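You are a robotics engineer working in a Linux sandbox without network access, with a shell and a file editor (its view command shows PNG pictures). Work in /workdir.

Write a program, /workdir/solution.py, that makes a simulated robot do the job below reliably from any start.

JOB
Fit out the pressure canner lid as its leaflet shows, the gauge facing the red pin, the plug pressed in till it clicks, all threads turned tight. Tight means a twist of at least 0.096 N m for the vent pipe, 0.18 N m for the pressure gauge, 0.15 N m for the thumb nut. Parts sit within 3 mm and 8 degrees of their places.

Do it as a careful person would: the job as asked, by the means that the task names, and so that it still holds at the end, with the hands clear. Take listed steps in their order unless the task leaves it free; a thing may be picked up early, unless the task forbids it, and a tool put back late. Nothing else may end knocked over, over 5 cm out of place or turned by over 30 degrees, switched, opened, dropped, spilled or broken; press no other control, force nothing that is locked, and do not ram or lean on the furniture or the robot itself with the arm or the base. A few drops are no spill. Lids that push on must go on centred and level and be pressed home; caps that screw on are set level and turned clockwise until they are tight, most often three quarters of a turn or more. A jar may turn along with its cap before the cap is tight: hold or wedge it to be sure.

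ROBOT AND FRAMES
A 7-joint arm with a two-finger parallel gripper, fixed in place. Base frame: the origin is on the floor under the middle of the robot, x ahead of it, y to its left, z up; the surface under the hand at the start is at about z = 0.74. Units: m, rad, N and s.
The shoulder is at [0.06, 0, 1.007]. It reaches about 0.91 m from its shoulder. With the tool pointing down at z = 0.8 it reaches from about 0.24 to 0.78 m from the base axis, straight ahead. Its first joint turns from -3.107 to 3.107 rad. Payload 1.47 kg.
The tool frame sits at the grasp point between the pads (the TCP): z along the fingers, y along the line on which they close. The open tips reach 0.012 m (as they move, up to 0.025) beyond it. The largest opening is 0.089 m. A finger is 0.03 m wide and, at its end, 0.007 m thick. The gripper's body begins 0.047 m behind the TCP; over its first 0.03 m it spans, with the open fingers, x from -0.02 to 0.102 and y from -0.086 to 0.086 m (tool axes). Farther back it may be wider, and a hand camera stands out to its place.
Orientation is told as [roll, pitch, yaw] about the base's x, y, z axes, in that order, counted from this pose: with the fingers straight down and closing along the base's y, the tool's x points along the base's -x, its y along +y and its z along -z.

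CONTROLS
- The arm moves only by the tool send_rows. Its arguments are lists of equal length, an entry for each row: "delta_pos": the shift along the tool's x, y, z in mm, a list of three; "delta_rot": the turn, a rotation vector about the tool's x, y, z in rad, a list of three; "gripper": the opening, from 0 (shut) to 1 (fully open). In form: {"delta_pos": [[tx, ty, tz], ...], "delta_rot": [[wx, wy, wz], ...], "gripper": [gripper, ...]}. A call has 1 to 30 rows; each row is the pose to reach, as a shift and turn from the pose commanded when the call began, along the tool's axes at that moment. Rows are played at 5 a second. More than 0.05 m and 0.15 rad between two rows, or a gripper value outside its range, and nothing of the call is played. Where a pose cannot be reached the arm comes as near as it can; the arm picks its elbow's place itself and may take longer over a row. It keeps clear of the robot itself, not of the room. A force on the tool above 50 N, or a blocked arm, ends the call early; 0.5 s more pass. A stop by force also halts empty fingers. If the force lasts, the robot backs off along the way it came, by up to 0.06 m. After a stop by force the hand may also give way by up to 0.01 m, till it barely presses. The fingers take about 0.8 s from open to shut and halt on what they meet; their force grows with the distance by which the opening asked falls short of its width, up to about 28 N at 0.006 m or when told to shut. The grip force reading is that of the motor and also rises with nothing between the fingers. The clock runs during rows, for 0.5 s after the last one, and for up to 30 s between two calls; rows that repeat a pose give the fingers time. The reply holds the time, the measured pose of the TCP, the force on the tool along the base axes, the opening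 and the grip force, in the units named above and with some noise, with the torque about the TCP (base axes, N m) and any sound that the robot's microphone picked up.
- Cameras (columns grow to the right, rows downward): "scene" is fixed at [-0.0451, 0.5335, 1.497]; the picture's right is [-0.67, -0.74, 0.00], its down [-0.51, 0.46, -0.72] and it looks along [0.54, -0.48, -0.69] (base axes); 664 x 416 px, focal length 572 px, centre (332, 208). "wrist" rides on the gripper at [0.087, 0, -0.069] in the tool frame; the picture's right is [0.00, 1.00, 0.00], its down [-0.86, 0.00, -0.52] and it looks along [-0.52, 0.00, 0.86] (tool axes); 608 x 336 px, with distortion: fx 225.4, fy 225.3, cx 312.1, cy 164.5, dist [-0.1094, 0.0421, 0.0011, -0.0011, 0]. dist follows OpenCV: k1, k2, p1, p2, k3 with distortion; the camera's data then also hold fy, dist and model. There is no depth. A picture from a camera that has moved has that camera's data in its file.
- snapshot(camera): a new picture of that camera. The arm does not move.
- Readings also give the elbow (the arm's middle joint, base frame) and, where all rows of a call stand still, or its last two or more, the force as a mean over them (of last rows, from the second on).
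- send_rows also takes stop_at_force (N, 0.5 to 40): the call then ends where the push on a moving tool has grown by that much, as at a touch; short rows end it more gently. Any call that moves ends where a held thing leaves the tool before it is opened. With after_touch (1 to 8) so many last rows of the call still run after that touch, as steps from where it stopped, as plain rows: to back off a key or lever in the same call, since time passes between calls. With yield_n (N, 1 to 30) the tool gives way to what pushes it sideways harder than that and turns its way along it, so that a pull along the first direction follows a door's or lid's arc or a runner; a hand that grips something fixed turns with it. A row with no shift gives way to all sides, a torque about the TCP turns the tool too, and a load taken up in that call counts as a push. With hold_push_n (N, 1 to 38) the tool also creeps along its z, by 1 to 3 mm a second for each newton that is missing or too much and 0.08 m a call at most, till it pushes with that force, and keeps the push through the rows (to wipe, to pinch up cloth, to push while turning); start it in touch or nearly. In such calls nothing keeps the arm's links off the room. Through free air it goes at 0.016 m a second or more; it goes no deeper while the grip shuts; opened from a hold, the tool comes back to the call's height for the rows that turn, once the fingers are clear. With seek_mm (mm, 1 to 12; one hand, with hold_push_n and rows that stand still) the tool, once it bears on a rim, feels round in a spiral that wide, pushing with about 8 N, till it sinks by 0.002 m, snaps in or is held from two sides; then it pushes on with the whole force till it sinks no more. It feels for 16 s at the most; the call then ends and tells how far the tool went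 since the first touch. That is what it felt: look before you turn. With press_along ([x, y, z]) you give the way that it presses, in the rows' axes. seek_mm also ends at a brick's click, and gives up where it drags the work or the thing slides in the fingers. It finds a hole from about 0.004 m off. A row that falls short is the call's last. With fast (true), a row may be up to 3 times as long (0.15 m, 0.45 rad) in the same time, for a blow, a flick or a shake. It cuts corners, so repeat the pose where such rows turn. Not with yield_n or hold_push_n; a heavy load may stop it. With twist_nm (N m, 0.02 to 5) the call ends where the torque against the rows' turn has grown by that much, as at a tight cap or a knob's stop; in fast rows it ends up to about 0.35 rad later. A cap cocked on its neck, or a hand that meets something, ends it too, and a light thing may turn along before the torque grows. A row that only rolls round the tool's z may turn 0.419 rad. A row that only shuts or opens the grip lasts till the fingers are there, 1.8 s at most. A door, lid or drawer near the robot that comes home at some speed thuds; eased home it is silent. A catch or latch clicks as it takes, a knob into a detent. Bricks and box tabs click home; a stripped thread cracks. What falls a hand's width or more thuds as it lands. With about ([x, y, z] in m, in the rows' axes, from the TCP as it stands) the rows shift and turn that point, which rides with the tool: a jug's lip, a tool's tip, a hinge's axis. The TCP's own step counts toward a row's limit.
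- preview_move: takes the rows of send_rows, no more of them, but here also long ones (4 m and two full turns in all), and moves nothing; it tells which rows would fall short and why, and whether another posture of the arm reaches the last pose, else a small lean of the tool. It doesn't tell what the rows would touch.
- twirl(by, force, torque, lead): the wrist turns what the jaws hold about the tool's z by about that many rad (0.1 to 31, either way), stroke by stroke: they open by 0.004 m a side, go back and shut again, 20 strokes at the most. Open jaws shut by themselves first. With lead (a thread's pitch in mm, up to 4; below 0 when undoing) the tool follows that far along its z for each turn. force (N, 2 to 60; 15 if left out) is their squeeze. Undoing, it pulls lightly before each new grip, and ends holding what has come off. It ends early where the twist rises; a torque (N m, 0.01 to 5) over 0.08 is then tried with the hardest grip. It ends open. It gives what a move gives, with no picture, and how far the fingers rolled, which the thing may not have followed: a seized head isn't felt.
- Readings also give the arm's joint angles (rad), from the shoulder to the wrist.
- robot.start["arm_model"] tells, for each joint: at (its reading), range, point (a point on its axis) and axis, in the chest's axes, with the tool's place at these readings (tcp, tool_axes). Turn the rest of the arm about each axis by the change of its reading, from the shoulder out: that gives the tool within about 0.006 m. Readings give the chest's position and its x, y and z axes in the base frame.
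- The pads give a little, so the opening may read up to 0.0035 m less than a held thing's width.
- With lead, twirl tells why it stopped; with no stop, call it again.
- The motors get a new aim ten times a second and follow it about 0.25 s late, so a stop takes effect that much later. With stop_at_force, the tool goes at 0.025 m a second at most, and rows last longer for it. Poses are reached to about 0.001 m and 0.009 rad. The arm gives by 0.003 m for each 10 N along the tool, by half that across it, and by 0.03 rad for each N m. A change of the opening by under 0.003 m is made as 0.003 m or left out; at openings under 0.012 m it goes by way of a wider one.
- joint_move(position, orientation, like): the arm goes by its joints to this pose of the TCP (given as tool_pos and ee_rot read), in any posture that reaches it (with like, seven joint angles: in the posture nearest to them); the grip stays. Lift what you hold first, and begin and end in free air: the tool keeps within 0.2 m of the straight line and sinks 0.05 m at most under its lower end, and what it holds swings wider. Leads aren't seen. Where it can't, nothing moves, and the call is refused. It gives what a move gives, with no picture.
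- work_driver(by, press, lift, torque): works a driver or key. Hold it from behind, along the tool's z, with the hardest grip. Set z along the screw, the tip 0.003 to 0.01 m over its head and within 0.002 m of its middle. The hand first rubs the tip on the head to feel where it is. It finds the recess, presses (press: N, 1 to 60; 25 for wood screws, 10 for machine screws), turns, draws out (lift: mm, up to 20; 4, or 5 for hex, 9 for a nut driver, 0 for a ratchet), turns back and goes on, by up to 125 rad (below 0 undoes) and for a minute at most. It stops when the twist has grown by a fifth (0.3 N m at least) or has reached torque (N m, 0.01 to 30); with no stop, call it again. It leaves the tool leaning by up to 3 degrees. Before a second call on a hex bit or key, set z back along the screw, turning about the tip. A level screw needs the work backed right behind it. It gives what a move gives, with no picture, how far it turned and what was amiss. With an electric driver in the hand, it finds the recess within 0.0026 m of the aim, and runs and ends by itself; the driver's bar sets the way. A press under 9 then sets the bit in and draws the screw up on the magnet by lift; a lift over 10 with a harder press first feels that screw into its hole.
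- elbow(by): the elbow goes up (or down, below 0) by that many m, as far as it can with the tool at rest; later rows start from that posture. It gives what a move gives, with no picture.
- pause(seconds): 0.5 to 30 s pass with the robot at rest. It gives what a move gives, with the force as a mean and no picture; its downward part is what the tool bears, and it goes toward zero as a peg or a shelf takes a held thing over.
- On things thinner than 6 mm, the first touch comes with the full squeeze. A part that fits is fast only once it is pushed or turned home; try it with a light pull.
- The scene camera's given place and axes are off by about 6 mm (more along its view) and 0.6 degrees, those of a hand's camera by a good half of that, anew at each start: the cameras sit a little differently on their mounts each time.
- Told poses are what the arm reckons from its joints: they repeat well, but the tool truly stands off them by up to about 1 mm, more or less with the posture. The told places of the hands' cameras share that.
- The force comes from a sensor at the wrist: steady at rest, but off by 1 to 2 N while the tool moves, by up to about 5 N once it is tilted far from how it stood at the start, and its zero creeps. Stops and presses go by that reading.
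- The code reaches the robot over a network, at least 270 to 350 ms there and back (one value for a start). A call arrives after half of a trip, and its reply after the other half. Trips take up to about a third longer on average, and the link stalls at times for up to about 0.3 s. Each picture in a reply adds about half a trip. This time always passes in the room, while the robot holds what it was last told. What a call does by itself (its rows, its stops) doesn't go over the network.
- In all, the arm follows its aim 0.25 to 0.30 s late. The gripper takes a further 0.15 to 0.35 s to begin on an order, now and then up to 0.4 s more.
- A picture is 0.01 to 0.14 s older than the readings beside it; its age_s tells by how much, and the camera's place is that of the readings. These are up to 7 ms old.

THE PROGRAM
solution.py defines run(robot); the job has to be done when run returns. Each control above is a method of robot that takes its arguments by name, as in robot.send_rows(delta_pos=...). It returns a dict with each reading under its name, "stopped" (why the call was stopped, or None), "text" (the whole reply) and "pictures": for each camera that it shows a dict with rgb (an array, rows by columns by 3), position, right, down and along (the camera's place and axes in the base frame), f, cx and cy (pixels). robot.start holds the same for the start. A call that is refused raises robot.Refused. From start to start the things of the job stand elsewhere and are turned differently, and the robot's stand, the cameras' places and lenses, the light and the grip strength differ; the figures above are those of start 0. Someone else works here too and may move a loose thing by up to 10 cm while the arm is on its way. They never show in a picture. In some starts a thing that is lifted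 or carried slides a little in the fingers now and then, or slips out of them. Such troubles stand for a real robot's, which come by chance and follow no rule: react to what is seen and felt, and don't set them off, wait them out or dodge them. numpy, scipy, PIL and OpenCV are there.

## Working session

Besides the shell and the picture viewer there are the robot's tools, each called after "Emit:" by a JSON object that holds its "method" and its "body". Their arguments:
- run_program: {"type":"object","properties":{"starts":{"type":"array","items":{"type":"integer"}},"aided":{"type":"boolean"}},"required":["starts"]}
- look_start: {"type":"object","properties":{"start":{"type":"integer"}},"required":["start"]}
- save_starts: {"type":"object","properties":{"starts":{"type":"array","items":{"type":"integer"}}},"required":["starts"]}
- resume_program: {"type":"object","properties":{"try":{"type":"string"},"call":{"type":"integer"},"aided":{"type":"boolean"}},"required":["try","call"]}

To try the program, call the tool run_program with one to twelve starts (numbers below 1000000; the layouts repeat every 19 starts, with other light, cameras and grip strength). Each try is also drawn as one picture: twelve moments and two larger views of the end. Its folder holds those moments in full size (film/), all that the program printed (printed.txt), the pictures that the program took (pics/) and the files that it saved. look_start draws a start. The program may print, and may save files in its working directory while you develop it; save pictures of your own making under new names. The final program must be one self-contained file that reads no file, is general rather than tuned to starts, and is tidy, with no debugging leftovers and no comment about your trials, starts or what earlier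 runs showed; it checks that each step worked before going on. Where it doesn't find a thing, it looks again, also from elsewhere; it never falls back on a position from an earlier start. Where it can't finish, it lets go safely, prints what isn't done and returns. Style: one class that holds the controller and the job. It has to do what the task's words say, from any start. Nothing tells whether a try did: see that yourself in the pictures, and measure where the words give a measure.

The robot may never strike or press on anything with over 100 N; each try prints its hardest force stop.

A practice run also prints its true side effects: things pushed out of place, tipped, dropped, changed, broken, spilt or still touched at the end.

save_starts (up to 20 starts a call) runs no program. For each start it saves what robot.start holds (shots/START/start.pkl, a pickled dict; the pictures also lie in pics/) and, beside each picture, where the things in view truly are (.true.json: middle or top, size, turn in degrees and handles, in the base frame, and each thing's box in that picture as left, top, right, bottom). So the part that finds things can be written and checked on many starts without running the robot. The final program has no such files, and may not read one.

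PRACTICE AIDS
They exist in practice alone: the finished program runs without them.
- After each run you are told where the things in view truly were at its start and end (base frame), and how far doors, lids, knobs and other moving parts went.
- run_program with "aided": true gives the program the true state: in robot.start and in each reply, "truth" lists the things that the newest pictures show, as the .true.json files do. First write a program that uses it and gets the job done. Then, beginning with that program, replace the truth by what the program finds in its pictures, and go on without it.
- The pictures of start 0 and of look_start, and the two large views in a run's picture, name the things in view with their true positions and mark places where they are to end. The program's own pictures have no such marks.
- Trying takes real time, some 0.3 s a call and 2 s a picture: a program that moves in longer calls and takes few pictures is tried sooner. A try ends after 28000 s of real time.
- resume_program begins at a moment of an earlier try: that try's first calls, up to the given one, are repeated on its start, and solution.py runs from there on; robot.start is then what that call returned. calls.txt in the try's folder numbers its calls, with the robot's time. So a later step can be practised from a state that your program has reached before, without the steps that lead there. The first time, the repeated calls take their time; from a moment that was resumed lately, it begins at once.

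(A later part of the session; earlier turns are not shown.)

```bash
            return np.inf
        gap = np.inf
        for group in points:
            gap = min(gap, box_gap(closing, apply(back, group)))
            if gap < 0.9 * MM:
                return np.inf
        return 0.4 * max(5 - gap / MM, 0) + 0.02 * max(20 - gap / MM, 0)

    def plan(self, name, targets):
        """The best way to take a part and set it at one of the targets, which differ only in place and azimuth."""
        kind, pose, points = kind_of(name), self.poses[name], self.obstacles(name)
        grasps, reached, placings, best, patience = grasps_of(kind), {}, {}, None, 120

        @functools.cache
        def around(*spot):
            distance = np.linalg.norm(points - spot, axis=1)
            return swept(points[distance < 0.07]), swept(points[(distance >= 0.07) & (distance < 0.36)][::2])

        def option(tool, grasp, part, key):
            if key not in reached:
                reached[key] = [joints for joints in postures(self.arm, tool) if self.arm_is_clear(joints, points)
                                and solve(self.arm, shift(z=0.05) @ tool, joints) is not None]
            cost = self.stance(tool, grasp, apply(part, SKINS[kind]), around(*part[:3, 3])) if reached[key] else np.inf
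            return [SimpleNamespace(tool=tool, joints=joints, cost=cost) for joints in reached[key] if cost < np.inf]

        for cost, index, spin, tool in ranked_grasps(kind, pose, targets[0]):
            grasp = grasps[index]
            patience -= best is not None
            if best and (cost > best.cost or patience < 0):
                break
            picks = option(tool, grasp, pose, (grasp.way, spin)) if placings.get(index, True) else []
            if picks and index not in placings:
                found = (place for number, target in enumerate(targets)
                         for place in option(target @ grasp.tool, grasp, target, (grasp.way, number, "place")))
                placings[index] = list(itertools.islice(found, 24))
            for pick, place in itertools.product(picks, placings.get(index, [])):
                total = cost + pick.cost + place.cost + 0.1 * np.abs(pick.joints - place.joints).max() + 0.03 * abs(pick.joints[6])
                if best is None or total < best.cost:
                    best = SimpleNamespace(cost=total, grasp=grasp, pick=pick, place=place)
        return best

    def parking_spots(self, name):
        """Clear places on the table, the best for this part first."""
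        spots = apply(self.poses["lid"], np.mgrid[-0.24:0.17:0.015, -0.3:0.31:0.015, :1].reshape(3, -1).T)
        spots[:, 2] = TABLE_TOP
        room = np.minimum(cKDTree(self.obstacles(name)[:, :2]).query(spots[:, :2])[0], inset(self.table, spots) + 0.01)
        costs = (-30 * np.minimum(room, 0.06) + np.linalg.norm(spots - self.poses[name][:3, 3], axis=1)
                 + 5 * np.maximum(np.abs(np.linalg.norm(spots[:, :2], axis=1) - 0.48) - 0.12, 0))
        chosen = []
        for spot in spots[np.argsort(costs)][np.sort(costs) < -0.3]:
            if len(chosen) < 5 and all(np.linalg.norm(spot - other) > 0.04 for other in chosen):
                chosen.append(spot)
        return chosen

    def seat_pose(self, name, height, yaw=0.0):
        return self.poses["lid"] @ shift(*SEATS[name].at + height * UP) @ turn(z=yaw)

    def go_above(self, stance, height):
        goal = shift(z=height) @ stance.tool
        joints = solve(self.arm, goal, stance.joints)
        if joints is None or not self.travel(goal, joints):
            raise Setback("the way is blocked")

    def lower(self, goal, force=4, step=0.0015):
        """Comes down on a pose, gently over the last part, until there or until it touches; returns how far it fell short."""
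        guard = {"stop_at_force": force}
        if self.tool[2, 3] - goal[2, 3] < 0.012 or self.glide(shift(z=0.006) @ goal, step=2 * step, rest=1, **guard):
            self.glide(goal, step=step, rest=1, **guard)
        return self.tool[2, 3] - goal[2, 3]

    def pick(self, name, plan, views):
        """Takes a part, after a last look from above that it is still where it was."""
        kind, seen, grasp = kind_of(name), self.poses[name], plan.grasp
        self.grip(grasp.opening)
        self.go_above(plan.pick, 0.035)
        view, others = self.picture(), self.things(name)
        pose, match = fit([view], kind, seen, FLAT, (3, 2, 2), things=others)
        if match < 0.15 or np.linalg.norm(apply(pose, MIDDLES[kind]) - apply(seen, MIDDLES[kind])) > 2.5 * MM:
            raise Setback(f"the {name} has moved")
        tool = shift(*apply(pose, grasp.centre) - apply(seen, grasp.centre)) @ plan.pick.tool
        if self.lower(tool) > 2 * MM:
            raise Setback(f"something is in the way of the {name}")
        in_hand = inverse(grasp.tool) @ (inverse(tool @ inverse(grasp.tool)) @ self.tool @ inverse(grasp.tool))
        in_hand = inverse(self.tool) @ tool @ inverse(grasp.tool)
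        in_hand[1, 3] -= apply(in_hand, grasp.centre)[1]
        width = self.grip(0)
        if not grasp.width - 6.5 * MM < width < grasp.width + 2 * MM or width < 2 * MM:
            raise Setback(f"the fingers missed the {name}")
        self.held = SimpleNamespace(name=name, pose=in_hand, width=width, grasp=grasp, origin=plan.pick)
        del self.poses[name]
        self.rise(0.03)

    def let_go(self):
        held, self.held = self.held, None
        self.poses[held.name] = self.tool @ held.pose
        self.grip(held.grasp.opening)
        self.rise(0.03)

    def set_down(self, stance):
        self.go_above(stance, 0.03)
        self.lower(shift(z=-MM) @ stance.tool, force=3, step=MM)
        self.let_go()

    def check_hold(self, view):
        """Measures how the part sits in the fingers."""
        kind, expected = kind_of(self.held.name), self.tool @ self.held.pose
        pose, match = fit([view], kind, expected, FREE, (3, 2, 2), (0.15 * MM, 0.005))
        self.held.pose = inverse(self.tool) @ pose
        return match

    def insert(self, name, stance):
        """Lines the held part up with its seat, lowers it in, and lets go."""
        seat = SEATS[name]
        self.go_above(stance, seat.entry + 0.014 - seat.release)
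        view = self.picture()
        self.check_hold(view)
        self.poses[name] = self.tool @ self.held.pose
        self.follow_lid([view])
        part = inverse(self.poses["lid"]) @ self.poses.pop(name)
        yaw = np.pi * round(bearing(part[:3, 0]) / np.pi) if name == "handle" else bearing(part[:3, 0])
        above, seated = (self.seat_pose(name, height, yaw) @ inverse(self.held.pose) for height in (seat.entry + 3 * MM, seat.release))
        self.glide(above, step=0.005, rest=1)
        for offset in TAPS:
            self.glide(shift(*offset) @ above, step=0.005, rest=1)
            short = self.lower(shift(*offset - MM * UP) @ seated, step=MM) - MM
            if seat.release + short < seat.entry - min(3 * MM, seat.entry - seat.release - 1.2 * MM):
                return self.let_go()
            self.rise(above[2, 3] - self.tool[2, 3])
        raise Setback(f"the {name} doesn't go into its place")

    def bring(self, name):
        """Takes a part to its seat, by way of the table where it has to be taken anew."""
        kind, yaws = kind_of(name), np.radians(range(0, 360, 15))
        for _ in range(5):
            views = self.sight(name)
            plan = self.plan(name, [self.seat_pose(name, SEATS[name].release, yaw) for yaw in (yaws[::12] if name == "handle" else yaws)])
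            if plan:
                self.pick(name, plan, views)
                return self.insert(name, plan.place)
            spots = self.parking_spots(name)
            for tilt in PARKING[kind]:
                attitude = turn(y=np.radians(tilt))
                attitude[2, 3] = -apply(attitude, SKINS[kind])[:, 2].min() * (tilt != 0)
                plan = plan or self.plan(name, [shift(*spot) @ turn(z=yaw) @ attitude for spot in spots for yaw in yaws[::2]])
            if not plan:
                raise Setback(f"there is no way to take the {name}")
            self.pick(name, plan, views)
            self.set_down(plan.place)
        raise Setback(f"the {name} doesn't come to lie well")

    # ------------------------------------------------------------ fastening

    def inspect(self, name):
        """How far above its final place a part stands on its seat, or None if it isn't on it."""
        kind, seat = kind_of(name), SEATS[name]
        views = self.look_around(apply(self.poses[name], MIDDLES[kind]), 0.15, name=name)
        self.follow_lid(views)
        yaw = bearing((inverse(self.poses["lid"]) @ self.poses[name])[:3, 0])
        fits = [fit(views, kind, self.seat_pose(name, height, yaw), LEVEL, things=self.things(name))
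                for height in np.arange(seat.home, seat.entry + 3 * MM, 4 * MM)]
        pose, match = max(fits, key=lambda option: option[1])
        offset = apply(inverse(self.seat_pose(name, seat.home)), pose[:3, 3])
        if match < 0.15 or np.linalg.norm(offset[:2]) > 3 * MM:
            return None
        self.poses[name] = pose
        return offset[2]

    def take_from_above(self, name, tip_height, width, opening, azimuths):
        """Sets the fingers over a seat with their tips this high on the part, and the wrist free to turn clockwise."""
        axis = self.seat_pose(name, 0)[:3, 3] * [1, 1, 0]
        point = axis + (self.poses[name][2, 3] + tip_height + tip_depth(width)) * UP
        stances = [SimpleNamespace(tool=tool, joints=joints) for tool in (tool_pose(point, azimuth) for azimuth in azimuths)
                   for joints in postures(self.arm, tool)]
        stance = min(stances, key=lambda stance: abs(stance.joints[6] + np.pi / 2))
        self.grip(opening)
        self.go_above(stance, SKINS[kind_of(name)][:, 2].max() - tip_height + 0.015)
        self.follow_lid([self.picture()])
        return shift(*self.seat_pose(name, 0)[:3, 3] * [1, 1, 0] - axis) @ stance.tool

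    def screw_in(self, name):
        """Twirls the nut or the vent pipe until it is tight."""
        seat, (width, low, _, _) = SEATS[name], HOLDS[name][0]
        tool = self.take_from_above(name, (low + 2.5) * MM, width * MM, (width + 8) * MM, np.radians(range(0, 360, 15)))
        lowest = tool[2, 3] - (self.poses[name][2, 3] - self.seat_pose(name, seat.home)[2, 3])
        if self.lower(tool) > 2 * MM:
            raise Setback(f"something is in the way of the {name}")
        for _ in range(8):
            self.note(self.robot.twirl(by=8, force=20, torque=seat.torque, lead=seat.lead))
            if "twist" in self.reading["text"]:
                self.rise(0.035)
                return
            self.glide(tool_pose([*tool[:2, 3], max(self.tool[2, 3], lowest)], bearing(self.tool[:3, 0])), rest=1)
        raise Setback(f"the {name} doesn't get tight")

    def press_plug(self):
        """Presses the plug home with the shut fingertips."""
        tool = self.take_from_above("plug", 0.021, 0, 0, np.radians(range(0, 360, 15)))
        self.lower(shift(z=-0.004) @ tool)
        for force in (15, 25, 32, 38):
            self.glide(self.tool, rest=9, hold_push_n=force)
            if self.reading.get("heard"):
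                break
        self.rise(0.03)

    def turn_gauge(self):
        """Screws the gauge on by half turns, holding it by its faces, until it is tight."""
        seat, yaw = SEATS["gauge"], bearing(self.poses["gauge"][:3, 0])
        tool = self.take_from_above("gauge", 0.038, 0.02, 0.074, [yaw + np.pi / 2, yaw - np.pi / 2])
        if self.lower(tool) > 2 * MM:
            raise Setback("something is in the way of the gauge")
        for _ in range(12):
            self.grip(0)
            stroke, start = min(np.pi, 2.8 - self.joints[6]), self.tool
            free = True
            for part in (0.5, 1):
                goal = tool_pose(start[:3, 3] - part * stroke / (2 * np.pi) * seat.lead * MM * UP, bearing(start[:3, 0]) - part * stroke)
                free = free and self.glide(goal, turn_step=0.06, twist_nm=seat.torque)
            self.grip(0.074)
            yaw -= wrap(bearing(start[:3, 0]) - bearing(self.tool[:3, 0]) - np.pi / 2) + np.pi / 2
            self.poses["gauge"] = shift(*self.poses["gauge"][:3, 3]) @ turn(z=yaw)
            if not free:
                self.rise(0.045)
                return
            for _ in range(2):
                self.glide(tool_pose([*tool[:2, 3], self.tool[2, 3]], bearing(self.tool[:3, 0]) + np.pi / 2), turn_step=0.3, rest=1)
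        raise Setback("the gauge doesn't get tight")

    # ------------------------------------------------------------ the job

    def recover(self):
        """Gets the hand empty and into free air."""
        try:
            if self.held:
                self.set_down(self.held.origin)
        except Setback:
            if self.held:
                return
        self.grip(max(self.reading["grip_width"] + 7 * MM, self.opening, 14 * MM))
        self.rise(0.03)

    def install(self, name):
        fasten = {"nut": lambda: self.screw_in(name), "vent pipe": lambda: self.screw_in(name),
                  "plug": self.press_plug, "gauge": self.turn_gauge}.get(name)
        placed = False
        for _ in range(8):
            try:
                if not placed:
                    self.bring(name)
                    placed = True
                height = self.inspect(name)
                if height is not None and fasten:
                    fasten()
                    height = self.inspect(name)
                if height is not None and height < 1.5 * MM:
                    return
                placed = height is not None and fasten is not None
            except Setback as setback:
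                print(f"Trying again: {setback}.")
                self.recover()
        raise Setback(f"the {name} couldn't be fitted")

    def run(self):
        try:
            self.survey()
            for name in SEATS:
                self.install(name)
                self.done.append(name)
        except Setback as setback:
            print(f"Stopped, as {setback}. Not done: {', '.join(name for name in SEATS if name not in self.done)}.")
        self.rise(0.05)


def run(robot):
    CannerFitter(robot).run()
E
cat >> src/c3_grasps.py <<'E'


# Relative to the lid, whose x points at the leaflet: the room that is searched, and the spots that are looked at for that.
WORK_PLACE = (-0.26, -0.32, 0), (0.3, 0.4, 0.09)
SCAN_SPOTS = [(0.16, 0.27), (0.02, 0.25), (-0.13, 0.24), (-0.18, 0.07), (-0.18, -0.09), (-0.13, -0.23), (0.02, -0.21), (0.15, -0.24)]
LEAFLET_BEHIND = 0.165
WALL = skin([block(10, 1200, 0, 600, GREY, at=(148, 0)), block(80, 1200, 280, 340, GREY, at=(105, 0))], 0.02)
FINDING_ORDER = ["board", "rest", "gauge", "handle", "regulator", "vent pipe", "nut", "first ring", "second ring", "washer", "pin", "plug"]
TAPS = np.array([[0, 0, 0]] + [[radius * np.cos(angle), radius * np.sin(angle), 0]
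                               for radius in (1, 2) for angle in np.arange(6) * np.pi / 3 + radius]) * MM
E
sed -i 's/^from scipy.spatial.transform import Rotation/from scipy.spatial import cKDTree\nfrom scipy.spatial.transform import Rotation/' src/a_geometry.py
sed -i "s#'src/c2_finding','truthpose'#'src/c2_finding','src/c3_grasps','src/d_motion','truthpose'#" dv.py
sed -i "s/'vent pipe':42,/'vent pipe':42,/; s/{'handle':np.pi\/2,'lid'/{'vent pipe':np.pi\/6,'handle':np.pi\/2,'lid'/" truthpose.py
cat > devlog.py <<'E'


import pickle, time
def _fmt(a): return ' '.join('%.1f'%x for x in np.ravel(a))
class Spy:
    def __init__(s,r): s.r=r; s.start=r.start; s.Refused=r.Refused; s.calls=0; s.last=None
    def __getattr__(s,k):
        f=getattr(s.r,k)
        def g(**kw):
            s.calls+=1
            try: x=f(**kw)
            except s.Refused as e: print(f'   [{s.calls}] REFUSED',k,str(e)[:150]); raise
            s.last=x
            if x.get('stopped') or x.get('heard') or k=='twirl' or 'hold_push_n' in kw or 'twist_nm' in kw:
                print(f'   [{s.calls}] t={x["time"]:.0f}',k,'z %.1f'%(x['tool_pos'][2]*1000-740),'w %.1f'%(x['grip_width']*1000),'F',_fmt(x['wrist_force']),'M',x['moment'],'|',x.get('stopped'),'|',x.get('heard'),x.get('fingers rolled'), x['text'][-160:].replace('\n',' / ') if k=='twirl' else '')
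            return x
        return g
class Dev(CannerFitter):
    n=0; tag=''; T={}; bias=np.zeros(3)
    def log(s,*a): print(f'[{s.robot.calls} t={s.reading["time"]:.0f} p{s.n}]',*a)
    def picture(s):
        v=super().picture(); r=s.robot.last; s.T={}
        for t in r.get('truth',[]):
            if t['name'] in NAMES: s.T.setdefault(NAMES[t['name']],[]).append(true_pose(t))
        pickle.dump(dict(pic=dict(r['pictures']['wrist']),truth=r.get('truth',[]),tool=s.tool,width=s.reading['grip_width'],joints=s.joints,poses=dict(s.poses),mount=s.mount,tint=s.tint,table=s.table,held=s.held and (s.held.name,s.held.pose),call=s.robot.calls,done=list(s.done),clutter=s.clutter),open(f'v_{s.n:03d}_{s.tag}.pkl','wb')); s.n+=1
        s.known=getattr(s,'known',{}); s.known.update(s.T)
        return v
    def err(s,name,pose=None,T=None):
        k=kind_of(name); pose=s.poses.get(name) if pose is None else pose; T=T or s.T
        if pose is None: return 'UNKNOWN'
        q=inverse(s.poses['lid'])@pose; out='at '+_fmt(apply(q,MIDDLES[k])/MM)+' tilt %.0f'%np.degrees(np.arccos(np.clip(pose[2,2],-1,1)))
        if k not in T: return out
        r=min(T[k],key=lambda r:np.linalg.norm(r[:3,3]-pose[:3,3])); e=(apply(pose,MIDDLES[k])-apply(r,MIDDLES[k]))/MM; a=np.degrees(np.arccos(np.clip(pose[:3,2]@r[:3,2],-1,1)))
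        return out+f' err {_fmt(e)} {a:.0f}deg'+(' ******' if np.linalg.norm(e)>3.5 or a>10 and k not in('ring','washer') else '')
    def survey(s):
        s.tag='survey'; t0=time.time(); super().survey()
        s.log('survey %.0fs'%(time.time()-t0),'mount',_fmt(s.mount[:3,3]/MM),'clutter',len(s.clutter))
        for n in ['lid','leaflet']+FINDING_ORDER:
            e=s.err(n,T=s.known)
            if '**' in e or 'UNK' in e: print('    ',n,e)
    def search(s,name,views,middle,radius):
        r=super().search(name,views,middle,radius); s.log('search',name,radius,len(views),'match %.2f'%LAST['locate'],s.err(name) if r else 'NOT FOUND'); return r
    def plan(s,name,targets):
        t0=time.time(); p=super().plan(name,targets)
        tl=lambda T:np.degrees(np.arctan2(T[2,0],-T[2,2]))
        s.log('plan',name,len(targets),'%.1fs'%(time.time()-t0),p and f'cost {p.cost:.2f} way {p.grasp.way} at {_fmt(apply(inverse(p.grasp.tool),p.grasp.centre)/MM-[0,0,tip_depth(p.grasp.width)/MM])} pick {tl(p.pick.tool):.0f} c{p.pick.cost:.2f} place {tl(p.place.tool):.0f} c{p.place.cost:.2f} q {_fmt(p.place.joints)}'); return p
    def pick(s,name,plan,*a):
        s.tag='pick_'+name.replace(' ','_'); super().pick(name,plan,*a); s.log('picked',name,'width %.1f'%(s.held.width/MM),'match %.2f'%LAST['fit'])
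    def check_hold(s,view):
        b=s.held.pose; m=super().check_hold(view); k=kind_of(s.held.name)
        s.log('hold',s.held.name,'match %.2f'%m,'shift',_fmt((apply(s.held.pose,MIDDLES[k])-apply(b,MIDDLES[k]))/MM),'rot',_fmt(np.degrees(rotation_vector(s.held.pose@inverse(b)))),s.err(s.held.name,s.tool@s.held.pose)); return m
    def follow_lid(s,views):
        b=s.poses['lid']; m=super().follow_lid(views); d=inverse(b)@s.poses['lid']
        if np.linalg.norm(d[:3,3])>0.7*MM or m<0.3 or abs(bearing(d[:3,0]))>0.01: s.log('   lid',len(views),'match %.2f'%m,_fmt(d[:3,3]/MM),'%.2f'%np.degrees(bearing(d[:3,0])))
        return m
    def lower(s,goal,**kw):
        r=super().lower(goal,**kw)
        if s.held: s.log('   lowered: part at',_fmt((inverse(s.poses['lid'])@s.tool@s.held.pose)[:3,3]/MM),'F',_fmt(s.reading['wrist_force']))
        elif r>0.7*MM: s.log('   lowered short by %.1f'%(r/MM))
        return r
    def insert(s,name,stance): s.tag='hover_'+name.replace(' ','_'); return super().insert(name,stance)
    def sight(s,name): s.tag='sight_'+name.replace(' ','_'); return super().sight(name)
    def inspect(s,name):
        s.tag='inspect_'+name.replace(' ','_'); h=super().inspect(name); s.log('inspect',name,h if h is None else '%.1f'%(h/MM),'best %.2f'%max(LAST['fits'][-int((SEATS[name].entry+3*MM-SEATS[name].home)/0.004+1):]),s.err(name),'yaw %.1f'%np.degrees(bearing((inverse(s.poses['lid'])@s.poses[name])[:3,0]))); return h
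LAST={'fits':[]}
_locate,_fit=locate,fit
def locate(*a,**k):
    r=_locate(*a,**k); LAST['locate']=r[1]; return r
def fit(*a,**k):
    r=_fit(*a,**k); LAST['fit']=r[1]
    if a[1]!='lid': LAST['fits']=LAST['fits'][-30:]+[r[1]]
    return r
def run(robot):
    Dev(Spy(robot)).run()
E
cat > build.sh <<'E'
#!/bin/bash
cd /workdir
SRC="src/a_geometry.py src/b_arm.py src/c_vision.py src/c2_finding.py src/c3_grasps.py src/d_motion.py src/e_job.py"
if [ "$1" = final ]; then cat $SRC > solution.py; else cat $SRC truthpose.py devlog.py "$@" > solution.py; fi
python3 -c "import ast;ast.parse(open('solution.py').read())" && wc solution.py
E
chmod +x build.sh; ./build.sh
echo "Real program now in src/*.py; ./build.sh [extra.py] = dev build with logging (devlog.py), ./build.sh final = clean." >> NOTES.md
```

```text
 1339  8260 71510 solution.py
```

Emit:
{"method": "run_program", "body": {"starts": [110], "aided": true}}

```text
start 110: the program ran to its end; ended at 652 s after 280 calls; force stops 0; side effects: none; picture: runs/017_start110/film.png
truly, at the start (base frame, m): lid handle middle [0.443, 0.282, 0.756], turned 3.0 degrees; lock pin middle [0.316, -0.034, 0.751], turned 100.0 degrees; regulator weight middle [0.627, 0.282, 0.76], turned 69.0 degrees; weight ring middle [0.519, 0.188, 0.744], turned -58.0 degrees; weight ring middle [0.694, 0.296, 0.744], turned 2.0 degrees; gauge washer middle [0.366, 0.207, 0.756], turned -62.0 degrees; thumb nut middle [0.603, 0.211, 0.746], turned -62.0 degrees; safety plug middle [0.632, -0.24, 0.749], turned -1.0 degrees; vent pipe middle [0.474, -0.246, 0.75], turned 101.0 degrees; pressure gauge middle [0.57, -0.165, 0.768], turned -70.0 degrees; pressure canner lid middle [0.485, 0.01, 0.776], turned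 -90.0 degrees; fittings board middle [0.505, -0.19, 0.753], turned -90.0 degrees; canner lid leaflet middle [0.724, 0.01, 0.883], turned -90.0 degrees; washer rest middle [0.366, 0.207, 0.747], turned -62.0 degrees
truly, at the end (base frame, m): lid handle middle [0.485, 0.01, 0.79], turned -89.0 degrees; lock pin middle [0.316, -0.034, 0.751], turned 100.0 degrees; regulator weight middle [0.627, 0.282, 0.76], turned 69.0 degrees; weight ring middle [0.519, 0.188, 0.744], turned -58.0 degrees; weight ring middle [0.694, 0.296, 0.744], turned 2.0 degrees; gauge washer middle [0.366, 0.207, 0.756], turned -62.0 degrees; thumb nut middle [0.485, 0.01, 0.812], turned 128.0 degrees; safety plug middle [0.347, -0.143, 0.749], turned 74.0 degrees; vent pipe middle [0.474, -0.246, 0.75], turned 101.0 degrees; pressure gauge middle [0.57, -0.165, 0.768], turned -70.0 degrees; fittings board middle [0.505, -0.19, 0.753], turned -90.0 degrees; pressure canner lid middle [0.485, 0.01, 0.776], turned -90.0 degrees; washer rest middle [0.366, 0.207, 0.747], turned -62.0 degrees; canner lid leaflet middle [0.725, 0.01, 0.883], turned -90.0 degrees
.5 0.2 M [-0.09, 0.0, -0.01] | stopped in row 7: the force on the tool changed by as much as was asked; the commanded pose now lies on the row's line, as far along as the tool got | None None 
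[220 t=552 p51]    lowered: part at -150.3 -135.8 11.6 F 0.0 0.5 0.2
[229 t=566 p53] search plug 0.06 2 match 0.76 at -138.7 -152.8 10.7 tilt 180 err 0.3 0.5 0.9 0deg
[229 t=566 p53] plan plug 24 0.1s None
[229 t=566 p53] plan plug 60 0.1s None
[229 t=566 p53] plan plug 60 0.4s None
[229 t=566 p53] plan plug 60 0.2s None
Trying again: there is no way to take the plug.
[237 t=579 p55] search plug 0.06 2 match 0.77 at -138.4 -152.7 10.9 tilt 180 err 0.6 0.5 1.1 0deg
[237 t=579 p55] plan plug 24 0.1s None
[237 t=579 p55] plan plug 60 0.1s None
[237 t=579 p55] plan plug 60 0.5s None
[237 t=579 p55] plan plug 60 0.2s None
Trying again: there is no way to take the plug.
[245 t=592 p57] search plug 0.06 2 match 0.74 at -138.4 -152.6 10.9 tilt 180 err 0.6 0.7 1.1 0deg
[245 t=592 p57] plan plug 24 0.1s None
[245 t=592 p57] plan plug 60 0.1s None
[245 t=592 p57] plan plug 60 0.5s None
[245 t=592 p57] plan plug 60 0.2s None
Trying again: there is no way to take the plug.
[253 t=606 p59] search plug 0.06 2 match 0.74 at -138.5 -152.8 10.6 tilt 180 err 0.5 0.4 0.8 0deg
[253 t=606 p59] plan plug 24 0.1s None
[253 t=606 p59] plan plug 60 0.1s None
[253 t=606 p59] plan plug 60 0.5s None
[253 t=606 p59] plan plug 60 0.2s None
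Trying again: there is no way to take the plug.
[261 t=618 p61] search plug 0.06 2 match 0.76 at -138.4 -152.7 10.7 tilt 180 err 0.6 0.6 0.8 0deg
[261 t=618 p61] plan plug 24 0.1s None
[261 t=618 p61] plan plug 60 0.1s None
[261 t=618 p61] plan plug 60 0.4s None
[261 t=618 p61] plan plug 60 0.2s None
Trying again: there is no way to take the plug.
[269 t=632 p63] search plug 0.06 2 match 0.73 at -138.4 -152.7 11.3 tilt 180 err 0.6 0.6 1.4 0deg
[269 t=632 p63] plan plug 24 0.1s None
[269 t=632 p63] plan plug 60 0.1s None
[269 t=632 p63] plan plug 60 0.5s None
[269 t=632 p63] plan plug 60 0.2s None
Trying again: there is no way to take the plug.
[277 t=644 p65] search plug 0.06 2 match 0.76 at -138.4 -152.7 10.9 tilt 180 err 0.6 0.5 1.1 0deg
[277 t=644 p65] plan plug 24 0.1s None
[277 t=644 p65] plan plug 60 0.1s None
[277 t=644 p65] plan plug 60 0.5s None
[277 t=644 p65] plan plug 60 0.2s None
Trying again: there is no way to take the plug.
Stopped, as the plug couldn't be fitted. Not done: plug, pin, vent pipe, regulator, first ring, second ring, washer, gauge.
```

```bash
cd /workdir && cat runs/017_start110/printed.txt | head -150 && wc -l src/*.py && cat build.sh
```

```text
[36 t=58 p12] survey 47s mount -1.3 -1.1 -1.0 clutter 17914
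     leaflet at 239.3 0.2 144.5 tilt 0 err 3.9 0.7 0.0 0deg ******
[43 t=84 p14] search handle 0.06 2 match 0.40 at -41.8 271.9 16.7 tilt 0 err 1.6 0.7 0.7 0deg
[43 t=84 p14] plan handle 2 1.2s cost 0.76 way (75, 10) at 0.0 0.0 -6.0 pick 10 c0.24 place 10 c0.06 q 0.0 0.1 -0.0 2.6 -0.0 0.4 0.0
[52 t=106 p15] picked handle width 75.9 match 0.50
[56 t=112 p16] hold handle match 0.35 shift 0.0 -0.0 0.0 rot -0.1 -0.0 0.1 at -1.2 0.2 100.9 tilt 1 err 1.0 -0.1 0.9 2deg
   [59] t=118 send_rows z 103.6 w 75.9 F -0.2 0.2 0.5 M [-0.06, 0.03, -0.01] | stopped in row 7: the force on the tool changed by as much as was asked; the commanded pose now lies on the row's line, as far along as the tool got | None None 
[59 t=118 p16]    lowered: part at 0.5 0.3 67.2 F -0.2 0.2 0.5
[68 t=132 p18] inspect handle 0.4 best 0.33 at 0.1 0.1 50.4 tilt 0 err 1.3 0.7 0.2 0deg yaw 0.2
[75 t=145 p20] search nut 0.06 2 match 0.54 at 118.4 200.9 7.4 tilt 0 err 1.6 0.5 0.6 0deg
[75 t=145 p20] plan nut 24 1.2s cost 1.72 way (24, 0) at 0.0 -0.0 -3.0 pick 0 c0.17 place 0 c0.25 q 0.0 0.1 -0.0 2.4 -0.0 0.7 -0.8
[83 t=162 p21] picked nut width 24.0 match 0.56
[87 t=168 p22] hold nut match 0.21 shift -0.0 -0.0 -0.0 rot 0.0 0.0 0.0 at -1.2 -1.1 91.8 tilt 1 err 0.9 0.5 0.5 1deg
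   [90] t=173 send_rows z 98.6 w 24.0 F 0.4 -0.3 0.2 M [-0.01, 0.06, -0.01] | stopped in row 5: the force on the tool changed by as much as was asked; the commanded pose now lies on the row's line, as far along as the tool got | None None 
[90 t=173 p22]    lowered: part at -0.2 -0.5 71.7 F 0.4 -0.3 0.2
[99 t=187 p24] inspect nut 6.4 best 0.45 at -0.0 -0.3 79.0 tilt 0 err 1.4 0.9 1.0 0deg yaw 45.0
   [106] t=229 twirl z 98.4 w 35.6 F 0.1 -0.1 0.3 M [-0.01, 0.01, 0.0] | None | None 7.994 [0.1301, 0.0031, 1.296] / chest position: [-0.0002, -0.0, 1.0069] / chest axes: [[1.0, 0.0, 0.0], [0.0, 1.0, 0.0], [0.0, 0.0, 1.0]] / fingers rolled: 7.994 / strokes: 4
   [108] t=261 twirl z 96.8 w 35.6 F -0.1 -0.3 0.2 M [0.03, -0.02, 0.0] | None | None 7.994 0.1319, 0.0038, 1.2959] / chest position: [-0.0002, -0.0, 1.0069] / chest axes: [[1.0, 0.0, 0.0], [0.0, 1.0, 0.0], [0.0, 0.0, 1.0]] / fingers rolled: 7.994 / strokes: 4
   [110] t=300 twirl z 95.2 w 35.6 F -0.2 -0.1 0.3 M [0.0, -0.04, 0.0] | None | None 7.994 0.1321, 0.0019, 1.2959] / chest position: [-0.0002, -0.0, 1.0069] / chest axes: [[1.0, 0.0, 0.0], [0.0, 1.0, 0.0], [0.0, 0.0, 1.0]] / fingers rolled: 7.994 / strokes: 4
   [112] t=331 twirl z 93.9 w 35.6 F -0.4 0.1 0.4 M [-0.03, -0.08, 0.0] | None | None 7.994 [0.1331, 0.0032, 1.296] / chest position: [-0.0002, -0.0, 1.0069] / chest axes: [[1.0, 0.0, 0.0], [0.0, 1.0, 0.0], [0.0, 0.0, 1.0]] / fingers rolled: 7.994 / strokes: 4
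   [114] t=357 twirl z 93.5 w 35.6 F 0.1 -0.3 0.1 M [0.04, 0.0, -0.01] | the twist at the wrist rose to the torque asked for | None 2.443 9] / chest axes: [[1.0, 0.0, 0.0], [0.0, 1.0, 0.0], [0.0, 0.0, 1.0]] / fingers rolled: 2.443 / strokes: 3 / stopped: the twist at the wrist rose to the torque asked for
[122 t=370 p27] inspect nut 0.4 best 0.53 at -0.3 -0.4 73.0 tilt 0 err 1.2 -0.0 0.8 0deg yaw 44.9
[129 t=386 p29] search plug 0.06 2 match 0.70 at 146.8 -249.8 10.2 tilt 0 err 1.5 0.7 0.6 0deg
[129 t=386 p29] plan plug 24 1.6s cost 0.69 way (20, 0) at 0.0 0.0 -6.0 pick 0 c0.29 place 0 c0.28 q 0.2 0.0 0.0 2.5 -0.0 0.6 0.2
[138 t=406 p30] picked plug width 19.2 match 0.71
[142 t=412 p31] hold plug match 0.36 shift 0.1 0.0 0.1 rot 0.0 -0.0 -0.0 at -38.1 64.9 68.8 tilt 0 err 0.3 0.2 -0.3 1deg
   [145] t=418 send_rows z 77.3 w 20.0 F -0.6 -0.1 0.4 M [-0.01, -0.06, 0.0] | stopped in row 7: the force on the tool changed by as much as was asked; the commanded pose now lies on the row's line, as far along as the tool got | None None 
[145 t=418 p31]    lowered: part at -38.4 65.9 44.4 F -0.6 -0.1 0.4
[154 t=432 p33]    lid 2 match 0.58 -0.4 0.0 -0.6 -0.01
[154 t=432 p33] inspect plug None best 0.06 at -38.0 65.8 54.5 tilt 0 err -193.7 2.0 42.2 124deg ****** yaw -0.2
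[160 t=441 p35] search plug 0.06 2 match 0.07 NOT FOUND
[169 t=455 p38] search plug 0.16 3 match 0.17 NOT FOUND
[199 t=497 p48] search plug 0.42 10 match 0.50 at 159.0 65.3 14.8 tilt 180 err 3.3 1.1 2.5 56deg ******
[206 t=517 p50] search plug 0.06 2 match 0.47 at 156.5 65.2 11.9 tilt 90 err 0.8 1.1 -0.4 50deg ******
[206 t=517 p50] plan plug 24 0.6s None
[206 t=517 p50] plan plug 60 0.1s None
[206 t=517 p50] plan plug 60 1.0s None
[206 t=517 p50] plan plug 60 1.7s cost 4.46 way (20, -90) at -12.0 0.0 -3.0 pick -0 c1.20 place 0 c0.00 q -0.4 -0.1 0.0 2.8 -0.0 0.4 -2.5
[215 t=541 p51] picked plug width 20.0 match 0.40
   [220] t=552 send_rows z 33.1 w 20.0 F 0.0 0.5 0.2 M [-0.09, 0.0, -0.01] | stopped in row 7: the force on the tool changed by as much as was asked; the commanded pose now lies on the row's line, as far along as the tool got | None None 
[220 t=552 p51]    lowered: part at -150.3 -135.8 11.6 F 0.0 0.5 0.2
[229 t=566 p53] search plug 0.06 2 match 0.76 at -138.7 -152.8 10.7 tilt 180 err 0.3 0.5 0.9 0deg
[229 t=566 p53] plan plug 24 0.1s None
[229 t=566 p53] plan plug 60 0.1s None
[229 t=566 p53] plan plug 60 0.4s None
[229 t=566 p53] plan plug 60 0.2s None
Trying again: there is no way to take the plug.
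[237 t=579 p55] search plug 0.06 2 match 0.77 at -138.4 -152.7 10.9 tilt 180 err 0.6 0.5 1.1 0deg
[237 t=579 p55] plan plug 24 0.1s None
[237 t=579 p55] plan plug 60 0.1s None
[237 t=579 p55] plan plug 60 0.5s None
[237 t=579 p55] plan plug 60 0.2s None
Trying again: there is no way to take the plug.
[245 t=592 p57] search plug 0.06 2 match 0.74 at -138.4 -152.6 10.9 tilt 180 err 0.6 0.7 1.1 0deg
[245 t=592 p57] plan plug 24 0.1s None
[245 t=592 p57] plan plug 60 0.1s None
[245 t=592 p57] plan plug 60 0.5s None
[245 t=592 p57] plan plug 60 0.2s None
Trying again: there is no way to take the plug.
[253 t=606 p59] search plug 0.06 2 match 0.74 at -138.5 -152.8 10.6 tilt 180 err 0.5 0.4 0.8 0deg
[253 t=606 p59] plan plug 24 0.1s None
[253 t=606 p59] plan plug 60 0.1s None
[253 t=606 p59] plan plug 60 0.5s None
[253 t=606 p59] plan plug 60 0.2s None
Trying again: there is no way to take the plug.
[261 t=618 p61] search plug 0.06 2 match 0.76 at -138.4 -152.7 10.7 tilt 180 err 0.6 0.6 0.8 0deg
[261 t=618 p61] plan plug 24 0.1s None
[261 t=618 p61] plan plug 60 0.1s None
[261 t=618 p61] plan plug 60 0.4s None
[261 t=618 p61] plan plug 60 0.2s None
Trying again: there is no way to take the plug.
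[269 t=632 p63] search plug 0.06 2 match 0.73 at -138.4 -152.7 11.3 tilt 180 err 0.6 0.6 1.4 0deg
[269 t=632 p63] plan plug 24 0.1s None
[269 t=632 p63] plan plug 60 0.1s None
[269 t=632 p63] plan plug 60 0.5s None
[269 t=632 p63] plan plug 60 0.2s None
Trying again: there is no way to take the plug.
[277 t=644 p65] search plug 0.06 2 match 0.76 at -138.4 -152.7 10.9 tilt 180 err 0.6 0.5 1.1 0deg
[277 t=644 p65] plan plug 24 0.1s None
[277 t=644 p65] plan plug 60 0.1s None
[277 t=644 p65] plan plug 60 0.5s None
[277 t=644 p65] plan plug 60 0.2s None
Trying again: there is no way to take the plug.
Stopped, as the plug couldn't be fitted. Not done: plug, pin, vent pipe, regulator, first ring, second ring, washer, gauge.
  190 src/a_geometry.py
  101 src/b_arm.py
  196 src/c2_finding.py
   98 src/c3_grasps.py
  160 src/c_vision.py
  144 src/d_motion.py
  357 src/e_job.py
 1246 total
#!/bin/bash
cd /workdir
SRC="src/a_geometry.py src/b_arm.py src/c_vision.py src/c2_finding.py src/c3_grasps.py src/d_motion.py src/e_job.py"
if [ "$1" = final ]; then cat $SRC > solution.py; else cat $SRC truthpose.py devlog.py "$@" > solution.py; fi
python3 -c "import ast;ast.parse(open('solution.py').read())" && wc solution.py
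```

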